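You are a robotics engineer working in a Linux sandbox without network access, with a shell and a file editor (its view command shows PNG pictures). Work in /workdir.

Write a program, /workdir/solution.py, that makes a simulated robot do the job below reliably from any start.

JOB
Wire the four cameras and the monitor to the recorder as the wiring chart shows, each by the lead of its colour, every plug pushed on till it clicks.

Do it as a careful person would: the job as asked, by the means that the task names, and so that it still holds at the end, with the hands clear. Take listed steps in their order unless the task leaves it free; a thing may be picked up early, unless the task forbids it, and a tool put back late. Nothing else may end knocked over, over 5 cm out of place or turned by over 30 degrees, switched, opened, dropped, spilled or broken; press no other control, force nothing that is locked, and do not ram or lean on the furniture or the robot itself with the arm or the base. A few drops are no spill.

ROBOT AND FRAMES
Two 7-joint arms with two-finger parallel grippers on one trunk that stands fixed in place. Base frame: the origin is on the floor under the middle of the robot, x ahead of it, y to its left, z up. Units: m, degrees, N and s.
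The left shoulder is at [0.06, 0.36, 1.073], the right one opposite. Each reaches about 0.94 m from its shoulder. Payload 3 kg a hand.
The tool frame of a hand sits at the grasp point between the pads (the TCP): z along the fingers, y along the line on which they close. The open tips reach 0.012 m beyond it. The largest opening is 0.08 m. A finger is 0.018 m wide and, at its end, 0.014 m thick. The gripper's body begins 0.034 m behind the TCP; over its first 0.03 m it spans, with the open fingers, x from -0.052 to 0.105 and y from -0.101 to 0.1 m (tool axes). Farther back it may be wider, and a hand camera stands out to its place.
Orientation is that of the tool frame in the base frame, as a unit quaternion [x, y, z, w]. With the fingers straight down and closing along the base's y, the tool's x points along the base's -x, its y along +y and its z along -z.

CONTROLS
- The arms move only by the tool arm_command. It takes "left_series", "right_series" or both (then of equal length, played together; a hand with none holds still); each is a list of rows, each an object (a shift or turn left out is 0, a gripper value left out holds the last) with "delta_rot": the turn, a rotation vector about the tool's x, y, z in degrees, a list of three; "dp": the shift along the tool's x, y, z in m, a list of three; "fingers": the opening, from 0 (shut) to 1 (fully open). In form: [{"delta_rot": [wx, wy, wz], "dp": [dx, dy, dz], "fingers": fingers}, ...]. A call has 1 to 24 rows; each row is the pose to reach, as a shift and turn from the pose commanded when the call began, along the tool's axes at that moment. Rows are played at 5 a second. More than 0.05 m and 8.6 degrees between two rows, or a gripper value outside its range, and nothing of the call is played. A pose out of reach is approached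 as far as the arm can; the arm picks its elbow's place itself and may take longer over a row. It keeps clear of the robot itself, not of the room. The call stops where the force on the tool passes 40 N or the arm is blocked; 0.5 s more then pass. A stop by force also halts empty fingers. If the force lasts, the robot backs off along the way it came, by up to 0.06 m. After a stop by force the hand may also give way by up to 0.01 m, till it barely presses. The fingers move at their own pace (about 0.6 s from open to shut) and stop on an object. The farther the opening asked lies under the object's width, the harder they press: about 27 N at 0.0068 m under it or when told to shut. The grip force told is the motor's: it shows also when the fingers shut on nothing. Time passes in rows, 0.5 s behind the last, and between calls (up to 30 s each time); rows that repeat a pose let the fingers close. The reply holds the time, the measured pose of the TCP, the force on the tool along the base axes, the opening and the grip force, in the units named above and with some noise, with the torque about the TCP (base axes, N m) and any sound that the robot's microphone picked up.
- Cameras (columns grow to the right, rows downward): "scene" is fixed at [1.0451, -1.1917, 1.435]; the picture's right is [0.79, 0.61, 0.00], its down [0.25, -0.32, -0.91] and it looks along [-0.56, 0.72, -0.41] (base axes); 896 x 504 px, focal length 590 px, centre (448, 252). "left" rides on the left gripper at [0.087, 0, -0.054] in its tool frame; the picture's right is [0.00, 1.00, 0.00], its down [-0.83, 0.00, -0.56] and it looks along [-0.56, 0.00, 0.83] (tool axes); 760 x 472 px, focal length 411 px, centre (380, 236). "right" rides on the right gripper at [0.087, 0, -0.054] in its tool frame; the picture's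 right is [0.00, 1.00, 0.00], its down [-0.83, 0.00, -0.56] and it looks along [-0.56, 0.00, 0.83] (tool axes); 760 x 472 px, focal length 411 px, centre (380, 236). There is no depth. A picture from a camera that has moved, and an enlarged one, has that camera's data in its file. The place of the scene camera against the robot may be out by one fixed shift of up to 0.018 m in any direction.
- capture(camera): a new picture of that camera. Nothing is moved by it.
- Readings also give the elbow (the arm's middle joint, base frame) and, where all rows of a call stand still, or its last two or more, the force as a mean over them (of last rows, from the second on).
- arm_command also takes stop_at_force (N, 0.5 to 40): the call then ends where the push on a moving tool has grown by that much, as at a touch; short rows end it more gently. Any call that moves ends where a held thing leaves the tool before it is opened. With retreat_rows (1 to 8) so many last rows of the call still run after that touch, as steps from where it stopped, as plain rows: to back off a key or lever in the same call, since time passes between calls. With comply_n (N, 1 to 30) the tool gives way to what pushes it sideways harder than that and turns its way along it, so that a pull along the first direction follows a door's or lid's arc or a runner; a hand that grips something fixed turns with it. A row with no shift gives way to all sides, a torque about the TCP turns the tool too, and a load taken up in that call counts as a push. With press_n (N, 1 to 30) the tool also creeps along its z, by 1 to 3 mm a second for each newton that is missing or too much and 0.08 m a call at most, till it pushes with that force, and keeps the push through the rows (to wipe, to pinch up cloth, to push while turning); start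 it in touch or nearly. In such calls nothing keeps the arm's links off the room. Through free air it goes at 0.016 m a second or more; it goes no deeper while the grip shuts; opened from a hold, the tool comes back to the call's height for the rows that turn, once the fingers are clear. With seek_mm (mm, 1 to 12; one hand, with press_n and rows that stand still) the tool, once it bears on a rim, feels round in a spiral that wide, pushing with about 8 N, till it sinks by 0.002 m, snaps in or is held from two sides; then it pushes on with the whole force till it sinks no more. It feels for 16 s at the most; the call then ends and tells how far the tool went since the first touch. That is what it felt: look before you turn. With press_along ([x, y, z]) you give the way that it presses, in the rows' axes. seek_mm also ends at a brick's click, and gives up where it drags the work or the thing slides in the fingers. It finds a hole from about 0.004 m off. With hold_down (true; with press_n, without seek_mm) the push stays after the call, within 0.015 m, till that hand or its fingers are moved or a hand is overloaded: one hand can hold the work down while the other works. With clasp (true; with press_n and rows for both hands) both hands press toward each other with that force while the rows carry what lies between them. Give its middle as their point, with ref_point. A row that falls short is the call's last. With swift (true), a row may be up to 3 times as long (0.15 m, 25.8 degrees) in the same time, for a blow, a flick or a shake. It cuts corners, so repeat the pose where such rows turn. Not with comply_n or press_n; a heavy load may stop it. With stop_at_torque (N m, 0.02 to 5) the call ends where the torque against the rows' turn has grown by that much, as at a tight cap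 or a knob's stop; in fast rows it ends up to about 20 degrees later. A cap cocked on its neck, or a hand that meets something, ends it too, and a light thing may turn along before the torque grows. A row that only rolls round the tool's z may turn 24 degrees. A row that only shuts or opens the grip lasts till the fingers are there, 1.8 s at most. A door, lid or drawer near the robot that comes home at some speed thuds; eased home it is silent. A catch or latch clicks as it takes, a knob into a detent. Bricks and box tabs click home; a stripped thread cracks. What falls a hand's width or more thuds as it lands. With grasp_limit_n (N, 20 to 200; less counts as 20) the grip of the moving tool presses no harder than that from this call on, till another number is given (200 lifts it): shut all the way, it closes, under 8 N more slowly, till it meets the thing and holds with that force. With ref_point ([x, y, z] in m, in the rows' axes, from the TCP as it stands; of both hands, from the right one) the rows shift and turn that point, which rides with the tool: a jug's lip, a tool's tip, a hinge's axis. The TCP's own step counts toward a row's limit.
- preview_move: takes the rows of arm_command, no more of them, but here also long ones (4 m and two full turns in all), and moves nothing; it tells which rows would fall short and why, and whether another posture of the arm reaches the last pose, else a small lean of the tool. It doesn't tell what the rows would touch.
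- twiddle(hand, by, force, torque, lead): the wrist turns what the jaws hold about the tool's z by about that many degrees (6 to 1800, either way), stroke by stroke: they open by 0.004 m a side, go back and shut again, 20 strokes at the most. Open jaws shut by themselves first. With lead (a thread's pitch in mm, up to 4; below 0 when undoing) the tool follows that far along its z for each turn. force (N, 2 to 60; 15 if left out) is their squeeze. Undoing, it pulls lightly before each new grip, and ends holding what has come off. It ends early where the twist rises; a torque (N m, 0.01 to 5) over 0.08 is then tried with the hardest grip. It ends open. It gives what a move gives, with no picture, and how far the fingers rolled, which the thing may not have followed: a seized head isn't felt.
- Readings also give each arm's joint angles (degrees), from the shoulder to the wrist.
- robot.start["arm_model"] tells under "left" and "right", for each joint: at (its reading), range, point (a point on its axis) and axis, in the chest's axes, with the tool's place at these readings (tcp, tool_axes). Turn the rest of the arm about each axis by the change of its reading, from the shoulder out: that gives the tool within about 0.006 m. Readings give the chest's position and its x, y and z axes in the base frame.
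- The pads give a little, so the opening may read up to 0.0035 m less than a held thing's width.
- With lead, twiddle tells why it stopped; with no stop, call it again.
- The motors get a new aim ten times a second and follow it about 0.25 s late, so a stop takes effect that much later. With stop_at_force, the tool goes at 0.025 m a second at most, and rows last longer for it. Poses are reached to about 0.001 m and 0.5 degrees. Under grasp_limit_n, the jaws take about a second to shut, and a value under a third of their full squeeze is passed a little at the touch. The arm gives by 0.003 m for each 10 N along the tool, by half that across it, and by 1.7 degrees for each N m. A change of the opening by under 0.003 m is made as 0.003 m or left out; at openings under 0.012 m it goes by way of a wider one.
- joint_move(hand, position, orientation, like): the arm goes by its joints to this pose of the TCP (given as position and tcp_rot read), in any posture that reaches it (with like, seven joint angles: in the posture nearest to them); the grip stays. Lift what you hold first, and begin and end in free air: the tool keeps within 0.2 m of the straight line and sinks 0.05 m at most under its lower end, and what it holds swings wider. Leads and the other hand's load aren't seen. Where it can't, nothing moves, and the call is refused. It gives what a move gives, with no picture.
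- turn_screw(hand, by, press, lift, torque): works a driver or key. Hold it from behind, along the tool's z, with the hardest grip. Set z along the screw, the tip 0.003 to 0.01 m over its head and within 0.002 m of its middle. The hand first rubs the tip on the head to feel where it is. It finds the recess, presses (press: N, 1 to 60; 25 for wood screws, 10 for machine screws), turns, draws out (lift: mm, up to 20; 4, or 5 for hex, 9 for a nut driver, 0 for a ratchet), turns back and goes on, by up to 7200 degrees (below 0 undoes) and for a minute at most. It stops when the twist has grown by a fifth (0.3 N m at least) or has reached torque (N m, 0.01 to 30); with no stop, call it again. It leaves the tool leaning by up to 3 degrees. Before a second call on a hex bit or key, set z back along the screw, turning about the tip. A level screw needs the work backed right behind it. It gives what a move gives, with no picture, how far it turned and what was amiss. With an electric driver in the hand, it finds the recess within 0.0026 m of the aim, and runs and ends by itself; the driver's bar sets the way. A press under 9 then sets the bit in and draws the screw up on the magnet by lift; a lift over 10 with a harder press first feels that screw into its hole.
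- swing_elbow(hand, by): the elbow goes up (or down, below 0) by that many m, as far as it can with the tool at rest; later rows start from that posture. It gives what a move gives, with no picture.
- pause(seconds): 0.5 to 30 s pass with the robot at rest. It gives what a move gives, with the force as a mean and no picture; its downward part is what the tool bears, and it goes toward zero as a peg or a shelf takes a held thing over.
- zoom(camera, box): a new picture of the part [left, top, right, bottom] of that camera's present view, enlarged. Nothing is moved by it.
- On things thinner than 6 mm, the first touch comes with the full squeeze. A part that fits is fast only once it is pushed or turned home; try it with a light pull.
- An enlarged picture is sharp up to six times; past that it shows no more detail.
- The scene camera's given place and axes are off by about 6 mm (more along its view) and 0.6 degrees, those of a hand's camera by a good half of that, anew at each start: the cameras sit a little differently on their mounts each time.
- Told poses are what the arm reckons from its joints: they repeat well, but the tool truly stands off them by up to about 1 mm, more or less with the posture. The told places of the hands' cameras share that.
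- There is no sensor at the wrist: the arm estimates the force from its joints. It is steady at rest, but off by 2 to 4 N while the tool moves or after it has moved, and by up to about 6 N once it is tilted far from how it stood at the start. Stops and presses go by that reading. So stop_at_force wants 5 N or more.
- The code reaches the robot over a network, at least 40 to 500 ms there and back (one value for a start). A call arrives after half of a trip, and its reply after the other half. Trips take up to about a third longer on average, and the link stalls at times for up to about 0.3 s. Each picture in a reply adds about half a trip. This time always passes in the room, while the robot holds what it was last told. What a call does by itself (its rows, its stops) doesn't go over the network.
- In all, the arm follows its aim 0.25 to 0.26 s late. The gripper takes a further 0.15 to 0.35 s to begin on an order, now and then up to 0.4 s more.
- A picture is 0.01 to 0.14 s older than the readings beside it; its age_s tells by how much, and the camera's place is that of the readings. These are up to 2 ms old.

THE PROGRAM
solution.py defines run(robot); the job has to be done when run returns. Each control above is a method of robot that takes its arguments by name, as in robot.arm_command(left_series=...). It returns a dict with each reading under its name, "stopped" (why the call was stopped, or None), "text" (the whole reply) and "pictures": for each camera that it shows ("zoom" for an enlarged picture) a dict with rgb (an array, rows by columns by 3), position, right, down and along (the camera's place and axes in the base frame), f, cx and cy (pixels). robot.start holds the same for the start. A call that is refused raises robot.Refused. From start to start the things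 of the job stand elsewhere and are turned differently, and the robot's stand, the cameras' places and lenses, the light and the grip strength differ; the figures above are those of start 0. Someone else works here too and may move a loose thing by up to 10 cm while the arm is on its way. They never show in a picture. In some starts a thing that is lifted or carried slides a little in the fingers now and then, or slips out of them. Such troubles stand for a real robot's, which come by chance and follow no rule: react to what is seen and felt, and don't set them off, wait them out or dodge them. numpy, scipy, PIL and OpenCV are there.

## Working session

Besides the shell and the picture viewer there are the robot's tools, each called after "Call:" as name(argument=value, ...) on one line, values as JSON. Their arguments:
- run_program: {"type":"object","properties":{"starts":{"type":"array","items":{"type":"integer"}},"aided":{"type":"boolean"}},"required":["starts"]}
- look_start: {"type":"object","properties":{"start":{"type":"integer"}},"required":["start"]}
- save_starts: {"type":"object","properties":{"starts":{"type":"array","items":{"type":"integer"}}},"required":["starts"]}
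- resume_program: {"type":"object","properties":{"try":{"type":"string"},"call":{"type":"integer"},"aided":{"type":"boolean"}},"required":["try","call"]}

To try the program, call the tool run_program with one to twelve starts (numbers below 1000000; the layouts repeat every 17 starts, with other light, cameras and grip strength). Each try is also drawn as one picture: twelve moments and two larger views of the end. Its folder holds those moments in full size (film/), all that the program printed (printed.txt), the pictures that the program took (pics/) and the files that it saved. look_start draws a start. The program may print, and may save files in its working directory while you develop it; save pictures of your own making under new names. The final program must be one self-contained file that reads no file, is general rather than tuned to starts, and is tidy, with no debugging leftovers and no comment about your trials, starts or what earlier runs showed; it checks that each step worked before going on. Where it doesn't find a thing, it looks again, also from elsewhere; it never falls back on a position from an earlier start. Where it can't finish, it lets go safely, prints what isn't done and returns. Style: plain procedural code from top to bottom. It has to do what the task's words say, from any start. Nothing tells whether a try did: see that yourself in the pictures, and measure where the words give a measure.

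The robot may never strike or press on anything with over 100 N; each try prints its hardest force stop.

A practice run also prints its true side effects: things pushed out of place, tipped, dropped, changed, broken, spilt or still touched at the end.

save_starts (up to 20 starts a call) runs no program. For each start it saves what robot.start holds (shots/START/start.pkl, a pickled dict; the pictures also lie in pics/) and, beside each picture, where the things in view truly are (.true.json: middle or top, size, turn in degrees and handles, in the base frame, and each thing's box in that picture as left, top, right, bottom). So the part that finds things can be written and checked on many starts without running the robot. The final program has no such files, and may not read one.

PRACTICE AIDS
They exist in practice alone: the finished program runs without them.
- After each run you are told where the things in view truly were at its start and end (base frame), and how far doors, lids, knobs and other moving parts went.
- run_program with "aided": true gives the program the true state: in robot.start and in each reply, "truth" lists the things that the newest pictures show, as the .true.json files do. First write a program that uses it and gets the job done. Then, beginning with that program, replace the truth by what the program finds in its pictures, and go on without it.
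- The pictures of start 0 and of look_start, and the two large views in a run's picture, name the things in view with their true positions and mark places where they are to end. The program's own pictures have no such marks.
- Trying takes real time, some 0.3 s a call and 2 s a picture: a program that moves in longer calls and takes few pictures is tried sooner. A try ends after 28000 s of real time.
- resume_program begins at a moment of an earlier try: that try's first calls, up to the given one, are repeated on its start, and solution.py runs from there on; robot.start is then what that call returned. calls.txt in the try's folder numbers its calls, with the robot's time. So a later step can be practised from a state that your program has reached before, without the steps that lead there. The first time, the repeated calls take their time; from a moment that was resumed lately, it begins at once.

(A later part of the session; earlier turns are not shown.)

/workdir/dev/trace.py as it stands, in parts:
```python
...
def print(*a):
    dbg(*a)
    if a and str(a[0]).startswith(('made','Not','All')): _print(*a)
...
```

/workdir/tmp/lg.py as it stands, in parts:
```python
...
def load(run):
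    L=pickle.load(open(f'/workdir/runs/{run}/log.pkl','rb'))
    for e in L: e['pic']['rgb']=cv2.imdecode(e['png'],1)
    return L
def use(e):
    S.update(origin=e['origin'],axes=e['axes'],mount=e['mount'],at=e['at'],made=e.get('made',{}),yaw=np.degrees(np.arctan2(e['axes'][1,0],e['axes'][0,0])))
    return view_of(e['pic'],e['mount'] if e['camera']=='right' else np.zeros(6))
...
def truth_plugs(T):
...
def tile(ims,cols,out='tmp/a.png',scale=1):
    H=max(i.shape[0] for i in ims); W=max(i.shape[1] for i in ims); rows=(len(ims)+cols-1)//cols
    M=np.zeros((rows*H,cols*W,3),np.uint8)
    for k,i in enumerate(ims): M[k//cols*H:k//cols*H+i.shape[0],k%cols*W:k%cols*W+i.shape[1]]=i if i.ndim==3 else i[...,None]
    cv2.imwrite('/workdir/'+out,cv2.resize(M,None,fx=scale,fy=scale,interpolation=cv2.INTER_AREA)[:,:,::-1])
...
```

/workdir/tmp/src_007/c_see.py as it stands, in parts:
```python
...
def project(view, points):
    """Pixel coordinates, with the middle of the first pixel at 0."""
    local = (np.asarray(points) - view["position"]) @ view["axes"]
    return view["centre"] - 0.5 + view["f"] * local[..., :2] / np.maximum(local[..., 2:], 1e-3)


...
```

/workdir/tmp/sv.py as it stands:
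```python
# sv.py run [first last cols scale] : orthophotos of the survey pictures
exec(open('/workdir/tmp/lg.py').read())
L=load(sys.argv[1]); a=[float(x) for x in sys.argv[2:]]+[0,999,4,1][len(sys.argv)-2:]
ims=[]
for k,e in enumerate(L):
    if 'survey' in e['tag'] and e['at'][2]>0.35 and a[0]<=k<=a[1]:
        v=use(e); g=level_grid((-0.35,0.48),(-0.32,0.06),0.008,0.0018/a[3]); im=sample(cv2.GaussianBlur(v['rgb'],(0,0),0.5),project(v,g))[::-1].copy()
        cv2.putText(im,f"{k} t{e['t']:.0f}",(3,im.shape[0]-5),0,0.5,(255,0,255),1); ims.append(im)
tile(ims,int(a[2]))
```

View /workdir/tmp/a.png

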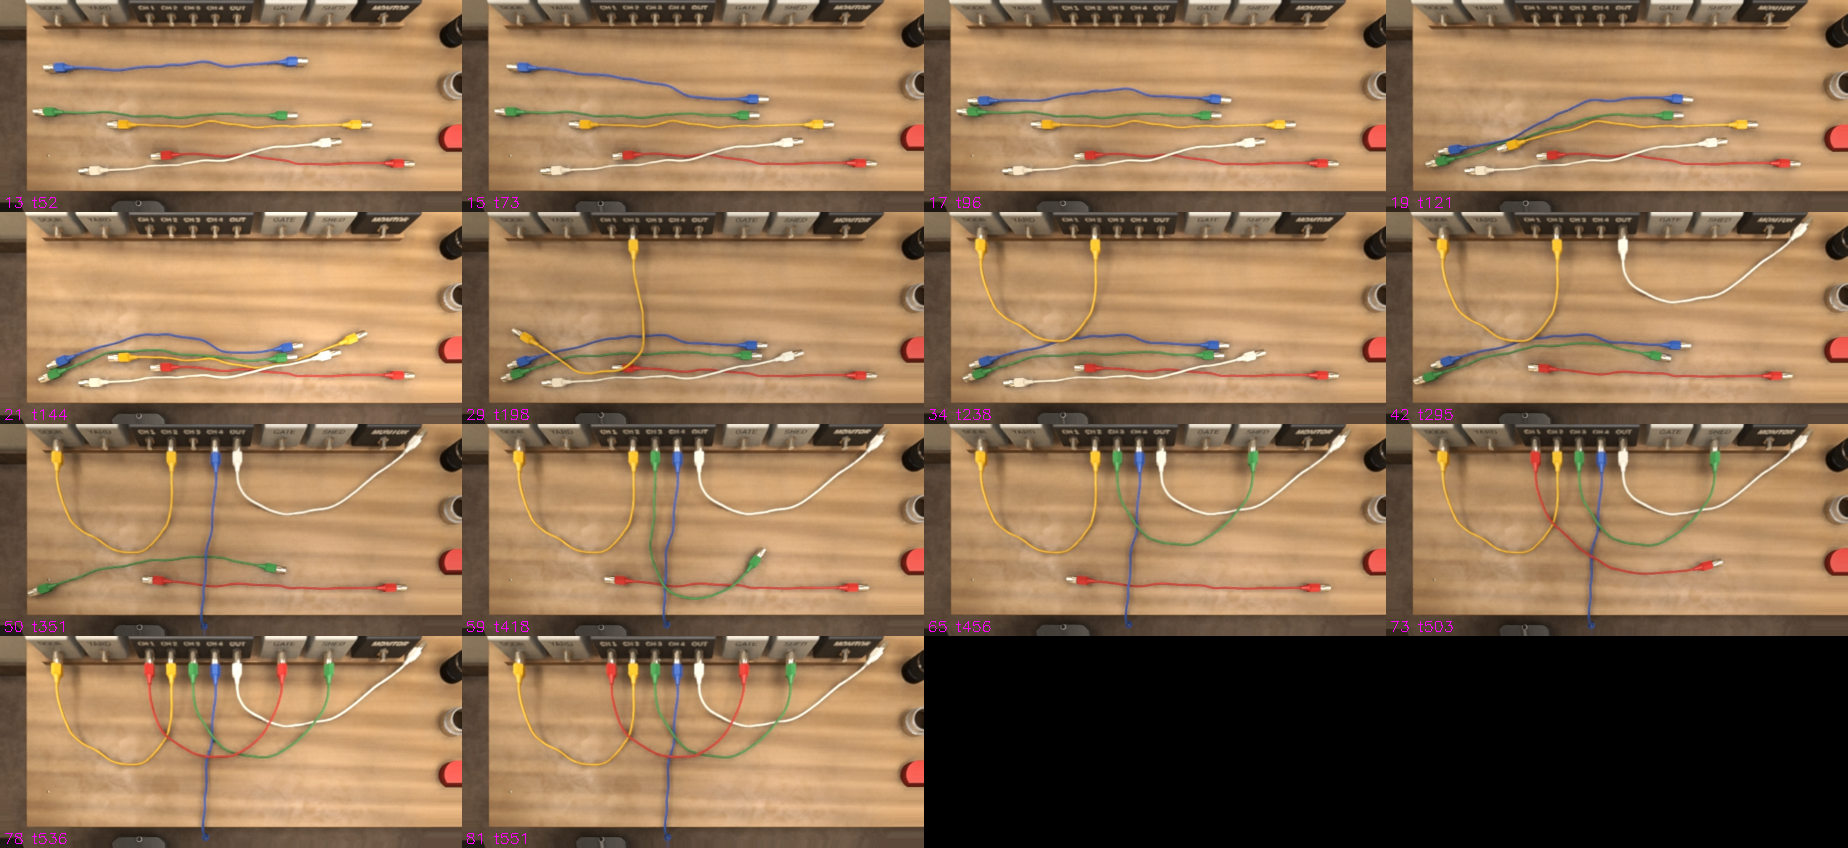

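```bash
cd /workdir && cat > tmp/t21.py <<'E'
exec(open('/workdir/tmp/lg.py').read())
L=load(sys.argv[1]); ims=[]
for k,e in enumerate(L):
    if e['camera']=='scene':
        v=use(e); c=project(v,[0.05,-0.15,0.22]).astype(int)
        im=e['pic']['rgb'][max(0,c[1]-160):c[1]+160,c[0]-150:c[0]+150].copy()
        cv2.putText(im,f"{k}",(3,12),0,0.45,(255,0,255),1); ims.append(im)
        T=truth_plugs(e['truth']); print(k,e['at'].round(2),[(c[0],p.round(3).tolist()) for c,p,a,t in T if p[2]>0.045 or p[2]<0])
tile(ims[:12],6,scale=1.05)
E
python tmp/t21.py 008_start23; cp tmp/a.png tmp/b.png; python tmp/sv.py 008_start24 0 999 4 1
```

```text
25 [ 0.34 -0.15  0.45 21.41 10.    0.  ] [('y', [0.322, -0.148, 0.066]), ('y', [0.342, -0.148, 0.441])]
26 [-0.17 -0.15  0.45 10.   10.    0.  ] [('y', [-0.143, -0.159, 0.071]), ('y', [-0.164, -0.147, 0.442])]
27 [-0.07 -0.14  0.24 40.   10.    0.  ] [('y', [-0.065, -0.137, 0.232])]
38 [ -0.24  -0.21   0.45 182.39  10.     0.  ] [('w', [-0.243, -0.21, 0.441]), ('w', [-0.242, -0.226, 0.068])]
39 [  0.2   -0.18   0.45 170.    10.     0.  ] [('w', [0.201, -0.179, 0.442]), ('w', [0.265, -0.184, 0.064])]
40 [ 1.0e-01 -1.6e-01  2.4e-01  1.4e+02  1.0e+01  0.0e+00] [('w', [0.101, -0.163, 0.232])]
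46 [ 0.26 -0.19  0.45 -1.7  10.    0.  ] [('b', [0.175, -0.209, 0.066]), ('b', [0.261, -0.19, 0.442])]
47 [-0.09 -0.24  0.45 10.   10.    0.  ] [('b', [-0.208, -0.236, 0.071]), ('b', [-0.092, -0.24, 0.443])]
48 [ 1.0e-02 -2.1e-01  2.4e-01  4.0e+01  1.0e+01  0.0e+00] [('b', [-0.061, -0.291, -0.13]), ('b', [0.006, -0.211, 0.234])]
55 [ -0.24  -0.21   0.45 199.18  10.     0.  ] [('b', [0.004, -0.313, -0.137]), ('g', [-0.243, -0.211, 0.443]), ('g', [-0.197, -0.193, 0.066])]
56 [ 1.5e-01 -1.8e-01  4.5e-01  1.7e+02  1.0e+01  0.0e+00] [('b', [0.007, -0.313, -0.137]), ('g', [0.147, -0.179, 0.442]), ('g', [0.25, -0.196, 0.069])]
57 [ 3.0e-02 -1.6e-01  2.4e-01  1.4e+02  1.0e+01  0.0e+00] [('b', [0.007, -0.313, -0.137]), ('g', [0.028, -0.161, 0.232])]
69 [-1.4000e-01 -2.1000e-01  4.5000e-01  1.7558e+02  1.0000e+01  0.0000e+00] [('b', [0.009, -0.308, -0.136]), ('r', [-0.141, -0.209, 0.442]), ('r', [-0.136, -0.211, 0.067])]
70 [ 1.4e-01 -1.8e-01  4.5e-01  1.7e+02  1.0e+01  0.0e+00] [('b', [0.01, -0.314, -0.135]), ('r', [0.135, -0.179, 0.442]), ('r', [0.117, -0.187, 0.07])]
71 [-4.0e-02 -1.6e-01  2.4e-01  1.4e+02  1.0e+01  0.0e+00] [('b', [0.01, -0.314, -0.135]), ('r', [-0.045, -0.162, 0.232])]
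```

View /workdir/tmp/b.png

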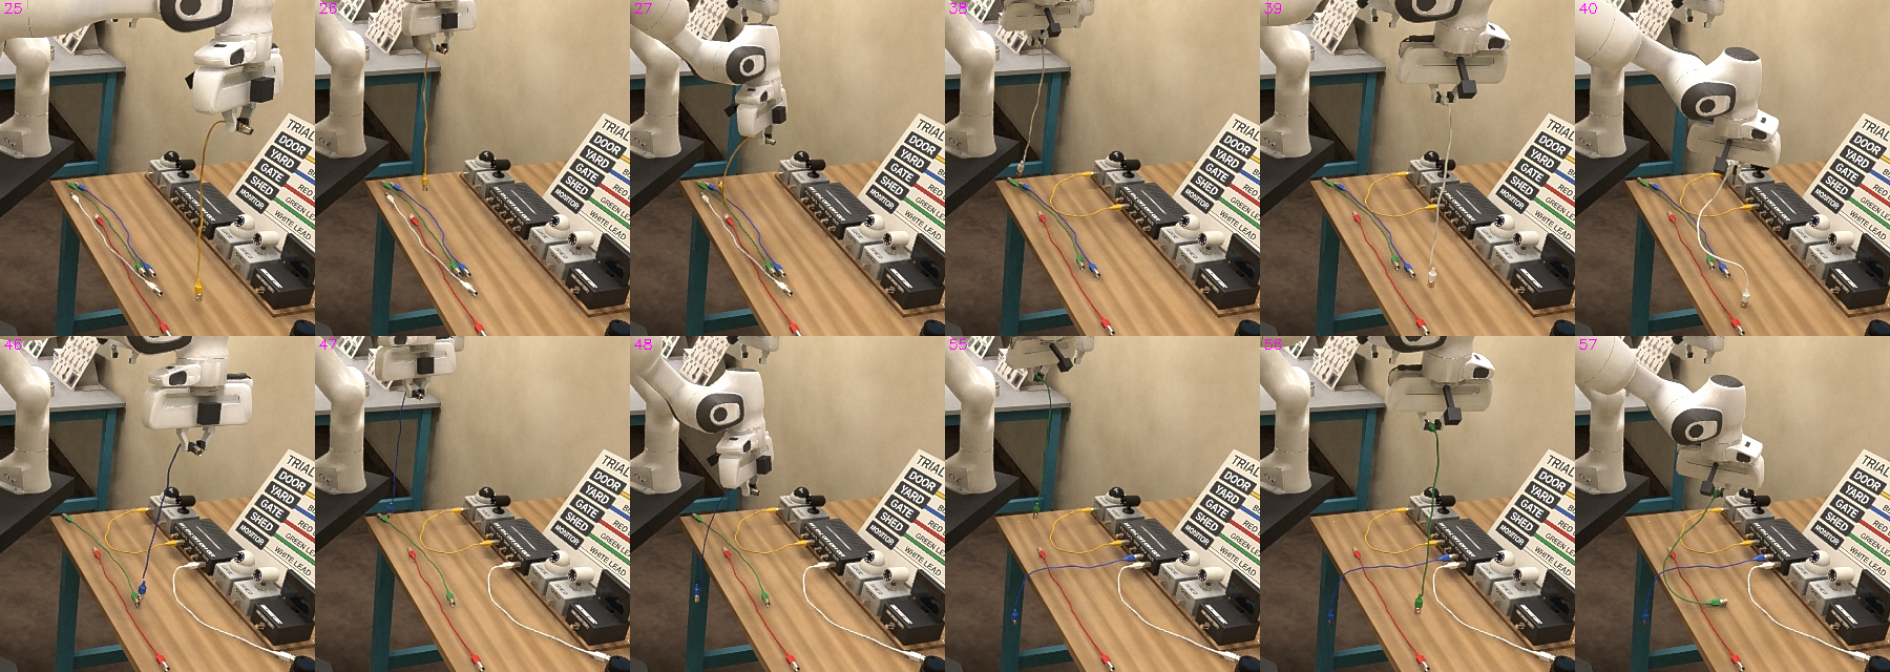

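View /workdir/tmp/a.png

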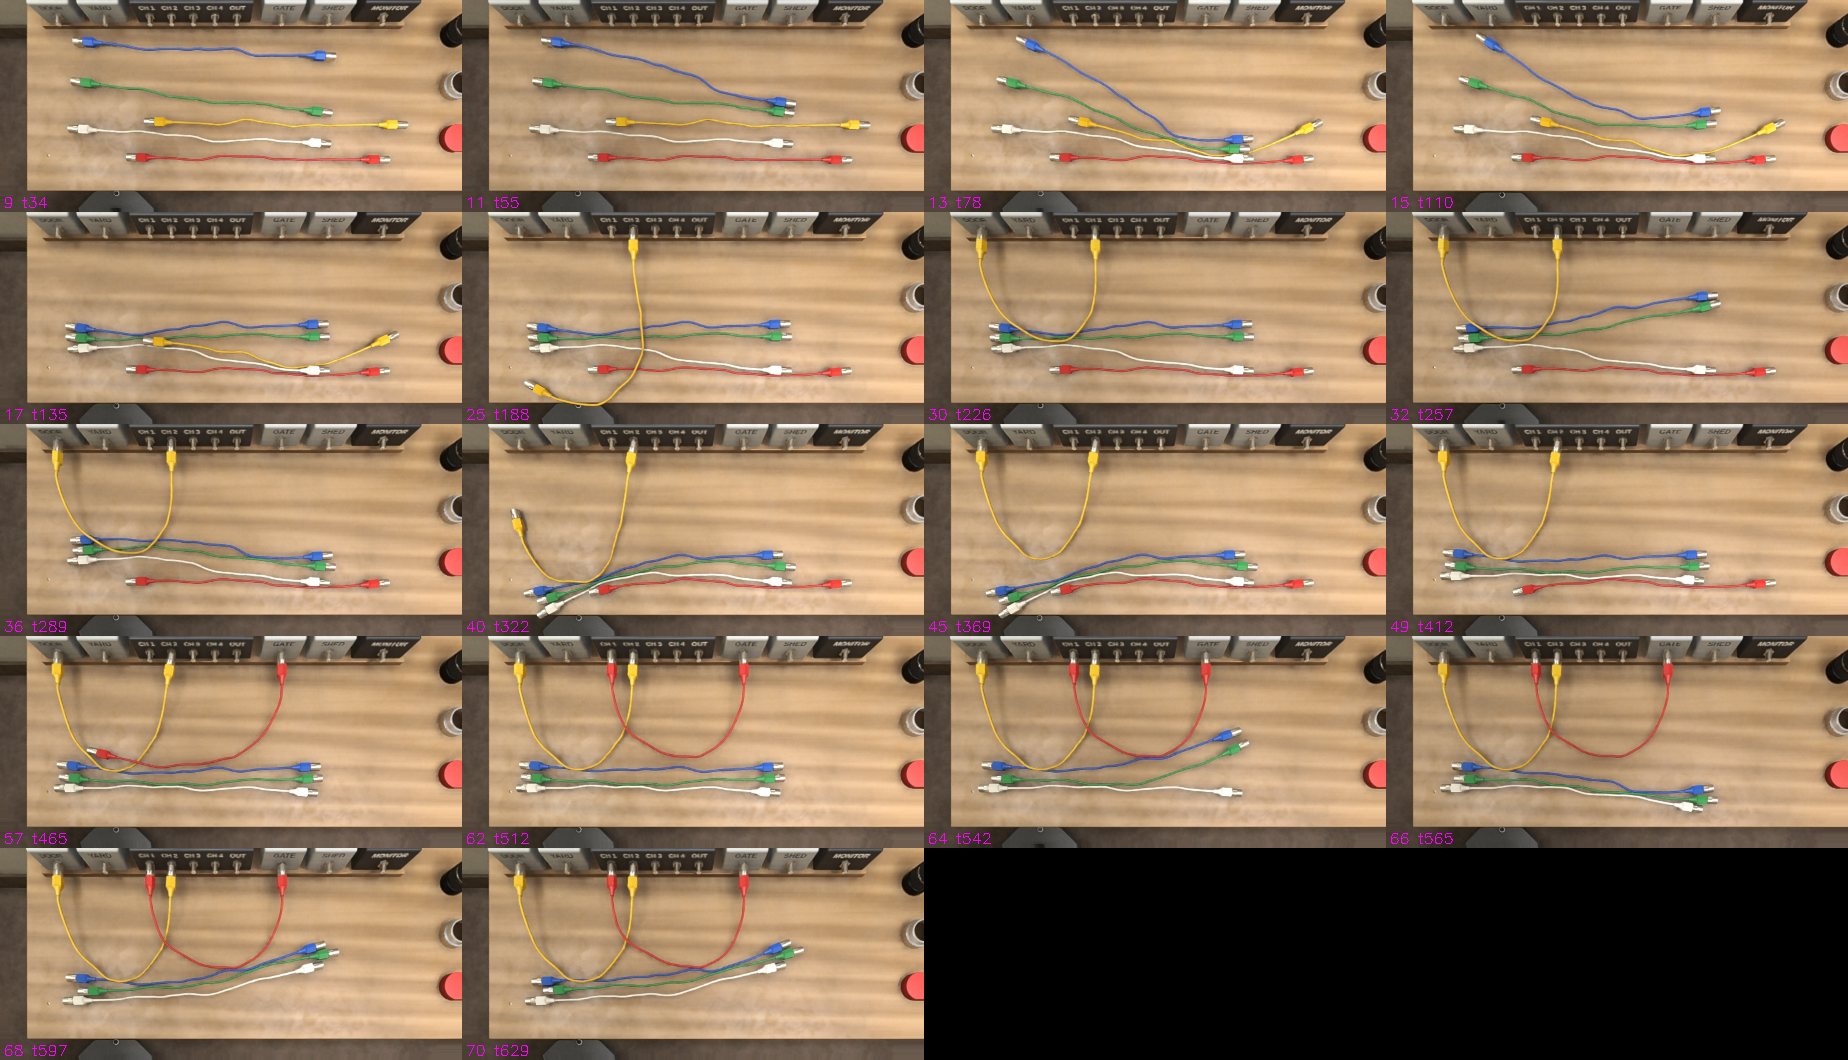

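```bash
cd /workdir && head -30 tmp/t12.py; python - <<'E'
import json
T=json.load(open('/workdir/shots/3/pics/000_scene.true.json')) if False else None
import glob
print(glob.glob('/workdir/shots/3/*'),glob.glob('/workdir/shots/3/pics/*'))
E
```

```text
exec(open('tmp/lg.py').read())
import time
chart = {"yellow": ("DOOR", "CH 2"), "blue": ("YARD", "CH 4"), "red": ("GATE", "CH 1"), "green": ("SHED", "CH 3"), "white": ("MONITOR", "OUT")}
ims=[]
np.set_printoptions(precision=3,suppress=True)
for run in ('006_start21','006_start20'):
    e=load(run)[9]; v=use(e); note_other_things(v); g=level_grid(*AREA,0,0.002); S.update(failures={},rakes={})
    print('others',np.round(g[S['others']==0].min(0),2),np.round(g[S['others']==0].max(0),2))
    P=[dict(fit_plug([v],p,(0.003, 0.003, 1e-6, 8.0, 1e-3)),view=v) for c in COLOURS for p in find_plugs(v,c)[:2]]
    for p in P:
        sk=sorted(chart[p['colour']],key=SOCKETS.get)[int(p['centre'][0]>0.1)]; o=[x for x in P if x is not p]; t=time.time()
        a=plan_grasp(v,p,sk,o); t1=time.time(); b=plan_rake(v,p,o)
        print(p['colour'],p['centre'][:2],round(p['heading']),sk,a and (round(a[0],1),a[1]),b and (round(b[0],1),b[1],b[2][:2]),round(t1-t,1),round(time.time()-t1,1))
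    r=choose_step(chart,P); print(r[0],r[1]['colour'],r[2:])
['/workdir/shots/3/start.pkl', '/workdir/shots/3/pics'] ['/workdir/shots/3/pics/000_scene.png', '/workdir/shots/3/pics/000_left.json', '/workdir/shots/3/pics/000_left.png', '/workdir/shots/3/pics/000_scene.json', '/workdir/shots/3/pics/000_scene.true.json', '/workdir/shots/3/pics/000_right.true.json', '/workdir/shots/3/pics/000_right.png', '/workdir/shots/3/pics/000_left.true.json', '/workdir/shots/3/pics/000_right.json']
```

```bash
cd /workdir && ls && wc -l src/*.py dev/*.py && cat src/a_head.py src/b_move.py src/c_see.py
```

```text
__pycache__
dev
mk.sh
pics
runs
shots
solution.py
src
start0
tmp
   41 src/a_head.py
   98 src/b_move.py
   51 src/c_see.py
  125 src/d_board.py
  217 src/e_plugs.py
  106 src/f_room.py
  297 src/g_work.py
   82 src/z_run.py
   44 dev/base.py
   32 dev/e1.py
   35 dev/e2.py
   23 dev/e3.py
   35 dev/log.py
   59 dev/trace.py
 1245 total
"""Wire four cameras and a monitor to a recorder as the wiring chart shows.

The right arm does the work. Places are given in the frame of the board that carries the devices: u along the row of
sockets, n the way a plug is pushed on, h up from the table, with the origin under the tip of the middle socket.
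A pose of the hand is (u, n, h, heading, tilt, roll): heading is the way its camera faces, counted from u toward n,
tilt swings the fingers that way and roll swings them to the left of it.
"""
import cv2
import numpy as np
from scipy import ndimage
from scipy.optimize import least_squares, linear_sum_assignment, minimize
from scipy.spatial.transform import Rotation

# The board and its devices (m).
SOCKETS = {"DOOR": -0.230, "YARD": -0.150, "CH 1": -0.074, "CH 2": -0.037, "CH 3": 0.0, "CH 4": 0.037, "OUT": 0.074,
           "GATE": 0.150, "SHED": 0.230, "MONITOR": 0.322}
SOCKET_H = 0.0335
BOX_TOP = 0.067
TABLE_Z = 0.74

# A plug: the radius of its coloured part along its axis from its middle; the metal sleeve ends 0.025 ahead.
PROFILE = [(-0.034, 0.0021), (-0.026, 0.0021), (-0.026, 0.003), (-0.017, 0.0045), (-0.012, 0.0072), (-0.0105, 0.008),
           (0.007, 0.008)]
PLUG_H = 0.008  # its axis above the table when it lies there
SEATED_N = -0.015  # its middle when it is home on a socket
COLOURS = ("red", "yellow", "green", "blue", "white")

AREA = ((-0.42, 0.56), (-0.38, 0.06))  # where loose things are looked for, in u and n
SHOULDER = np.array([0.06, -0.36, 1.073])
CAMERA = np.array([0.087, 0.0, -0.054])  # in the tool's frame
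OPENING = 0.027  # the opening that takes a plug from the table
RELEASE = 0.023  # the opening that lets a plug go between its neighbours
HANGING_H = 0.45  # with the hand this high a lead hangs free
OVERVIEW = np.array([0.05, -0.19, 0.40, 90.0, -10.0, 0.0])

FINGERS_DOWN = np.diag([-1.0, 1.0, -1.0])
UP = np.array([0.0, 0.0, 1.0])

S = {}  # what is known during a run: the robot, its last reply, the board's frame, the hand's pose, the plugs made


# ---------------------------------------------------------------------------------------------------------- moving

def tool_axes(heading, tilt=0.0, roll=0.0):
    """The tool's axes as columns; arrays of angles give a stack of them."""
    angles = np.stack(np.broadcast_arrays(heading, roll, np.negative(tilt)), -1)
    return Rotation.from_euler("ZXY", angles, degrees=True).as_matrix() @ FINGERS_DOWN


def way(heading):
    return np.array([np.cos(np.radians(heading)), np.sin(np.radians(heading)), 0.0 * heading])


def wrap(angle):
    return (angle + 180.0) % 360.0 - 180.0


def set_frame(origin, yaw):
    """Take this as the board's frame and restate the hand's pose in it."""
    near = S["at"][3] + S["yaw"] - yaw if "at" in S else -yaw
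    S["origin"], S["yaw"] = np.array(origin, float), yaw
    S["axes"] = Rotation.from_euler("z", yaw, degrees=True).as_matrix()
    S["at"] = measured_pose(near)


def measured_pose(near_heading):
    position = S["axes"].T @ (np.array(S["reply"]["right_position"]) - S["origin"])
    axes = S["axes"].T @ Rotation.from_quat(S["reply"]["right_tcp_rot"]).as_matrix()
    heading, roll, pitch = Rotation.from_matrix(axes @ FINGERS_DOWN).as_euler("ZXY", degrees=True)
    return np.r_[position, near_heading + wrap(heading - near_heading), -pitch, roll]


def rows_to(poses):
    axes = tool_axes(*S["at"][3:])
    return [{"dp": (axes.T @ (pose[:3] - S["at"][:3])).tolist(),
             "delta_rot": Rotation.from_matrix(axes.T @ tool_axes(*pose[3:])).as_rotvec(degrees=True).tolist()}
            for pose in poses]


def steps_through(stations, step, turn):
    poses, last = [], S["at"]
    for station in stations:
        change = np.asarray(station, float) - last
        angle = np.hypot(abs(change[3]) + 0.5 * abs(change[4]), np.hypot(change[4], change[5]))
        count = int(max(1, np.ceil(np.linalg.norm(change[:3]) / step), np.ceil(angle / turn)))
        poses += [last + change * k / count for k in range(1, count + 1)]
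        last = last + change
    return poses


def move(*stations, step=0.04, turn=8.0, opening=None, wait=0, **options):
    """Take the right hand through these poses. True if nothing stopped it."""
    poses = steps_through(stations, step, turn)
    poses += [poses[-1]] * wait
    for first in range(0, len(poses), 22):
        part = poses[first:first + 22]
        rows = rows_to(part)
        if opening is not None:
            rows = [dict(row, fingers=opening / 0.08) for row in rows]
        S["reply"] = S["robot"].arm_command(right_series=rows, **options)
        S["at"] = part[-1]
        now = measured_pose(S["at"][3])
        astray = np.linalg.norm(now[:3] - S["at"][:3]) > 0.006 or np.abs(now[3:] - S["at"][3:]).max() > 3.0
        if S["reply"]["stopped"] or astray or "press_n" in options:
            S["at"] = now
        if S["reply"]["stopped"] or astray:
            return False
    return True


def move_exactly(*stations, **options):
    """As move, and what the hand then still misses of the last pose is made up."""
    if not move(*stations, wait=1, **options):
        return False
    now = measured_pose(S["at"][3])
    goal, S["at"] = S["at"], now
    if np.linalg.norm(now[:3] - goal[:3]) > 0.0005 or np.abs(now[3:] - goal[3:]).max() > 0.5:
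        return move(goal, wait=1)
    return True


def shifted(pose, shift):
    return np.r_[pose[:3] + np.asarray(shift), pose[3:]]


def raised(pose, height):
    return shifted(pose, UP * max(0.0, height - pose[2]))


def park_left_arm():
    start = S["reply"]
    axes = Rotation.from_quat(start["left_tcp_rot"]).as_matrix()
    shift = axes.T @ (np.array([0.25, 0.62, 1.15]) - start["left_position"])
    turn = Rotation.from_matrix(axes.T @ tool_axes(60.0)).as_rotvec(degrees=True)
    count = int(min(24, max(np.linalg.norm(shift) / 0.045, np.linalg.norm(turn) / 8.0) + 1))
    S["reply"] = S["robot"].arm_command(left_series=[
        {"dp": (shift * k / count).tolist(), "delta_rot": (turn * k / count).tolist()} for k in range(1, count + 1)])


# ---------------------------------------------------------------------------------------------------------- pictures

def view_of(picture, mount=np.zeros(6), origin=None, axes=None):
    """A picture with its camera in the board's frame, corrected for the way the camera sits on its mount."""
    origin, axes = (S["origin"], S["axes"]) if origin is None else (origin, axes)
    told = np.stack([picture["right"], picture["down"], picture["along"]], 1)
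    return {"rgb": picture["rgb"], "f": picture["f"], "centre": np.array([picture["cx"], picture["cy"]]),
            "position": axes.T @ (picture["position"] + told @ mount[:3] - origin),
            "axes": axes.T @ told @ Rotation.from_rotvec(mount[3:]).as_matrix()}


def take_picture(camera="right", box=None):
    reply = S["robot"].capture(camera=camera) if box is None else S["robot"].zoom(camera=camera, box=box)
    return next(iter(reply["pictures"].values()))


def look(box=None):
    return view_of(take_picture(box=box), S["mount"])


def project(view, points):
    """Pixel coordinates, with the middle of the first pixel at 0."""
    local = (np.asarray(points) - view["position"]) @ view["axes"]
    return view["centre"] - 0.5 + view["f"] * local[..., :2] / np.maximum(local[..., 2:], 1e-3)


def in_picture(view, pixels, border=0):
    height, width = view["rgb"].shape[:2]
    return ((pixels >= border) & (pixels <= np.array([width - 1, height - 1]) - border)).all(-1)


def behind_fingers(view, points):
    """Which points the open fingers may hide from a hand's camera."""
    local = (np.asarray(points) - view["position"]) @ view["axes"]
    return (local[..., 1] > 0.24 * local[..., 2]) & (np.abs(local[..., 0]) > 0.29 * local[..., 2])


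def sample(image, pixels):
    pixels = np.asarray(pixels, np.float32)
    return cv2.remap(image, pixels[..., 0], pixels[..., 1], cv2.INTER_LINEAR, borderMode=cv2.BORDER_REPLICATE)


def level_grid(u_range, n_range, height, cell):
    u, n = np.meshgrid(np.arange(*u_range, cell), np.arange(*n_range, cell))
    return np.dstack([u, n, np.full(u.shape, height)])


def blur(image, sigma):
    return cv2.GaussianBlur(np.asarray(image, np.float32), (0, 0), sigma)
```

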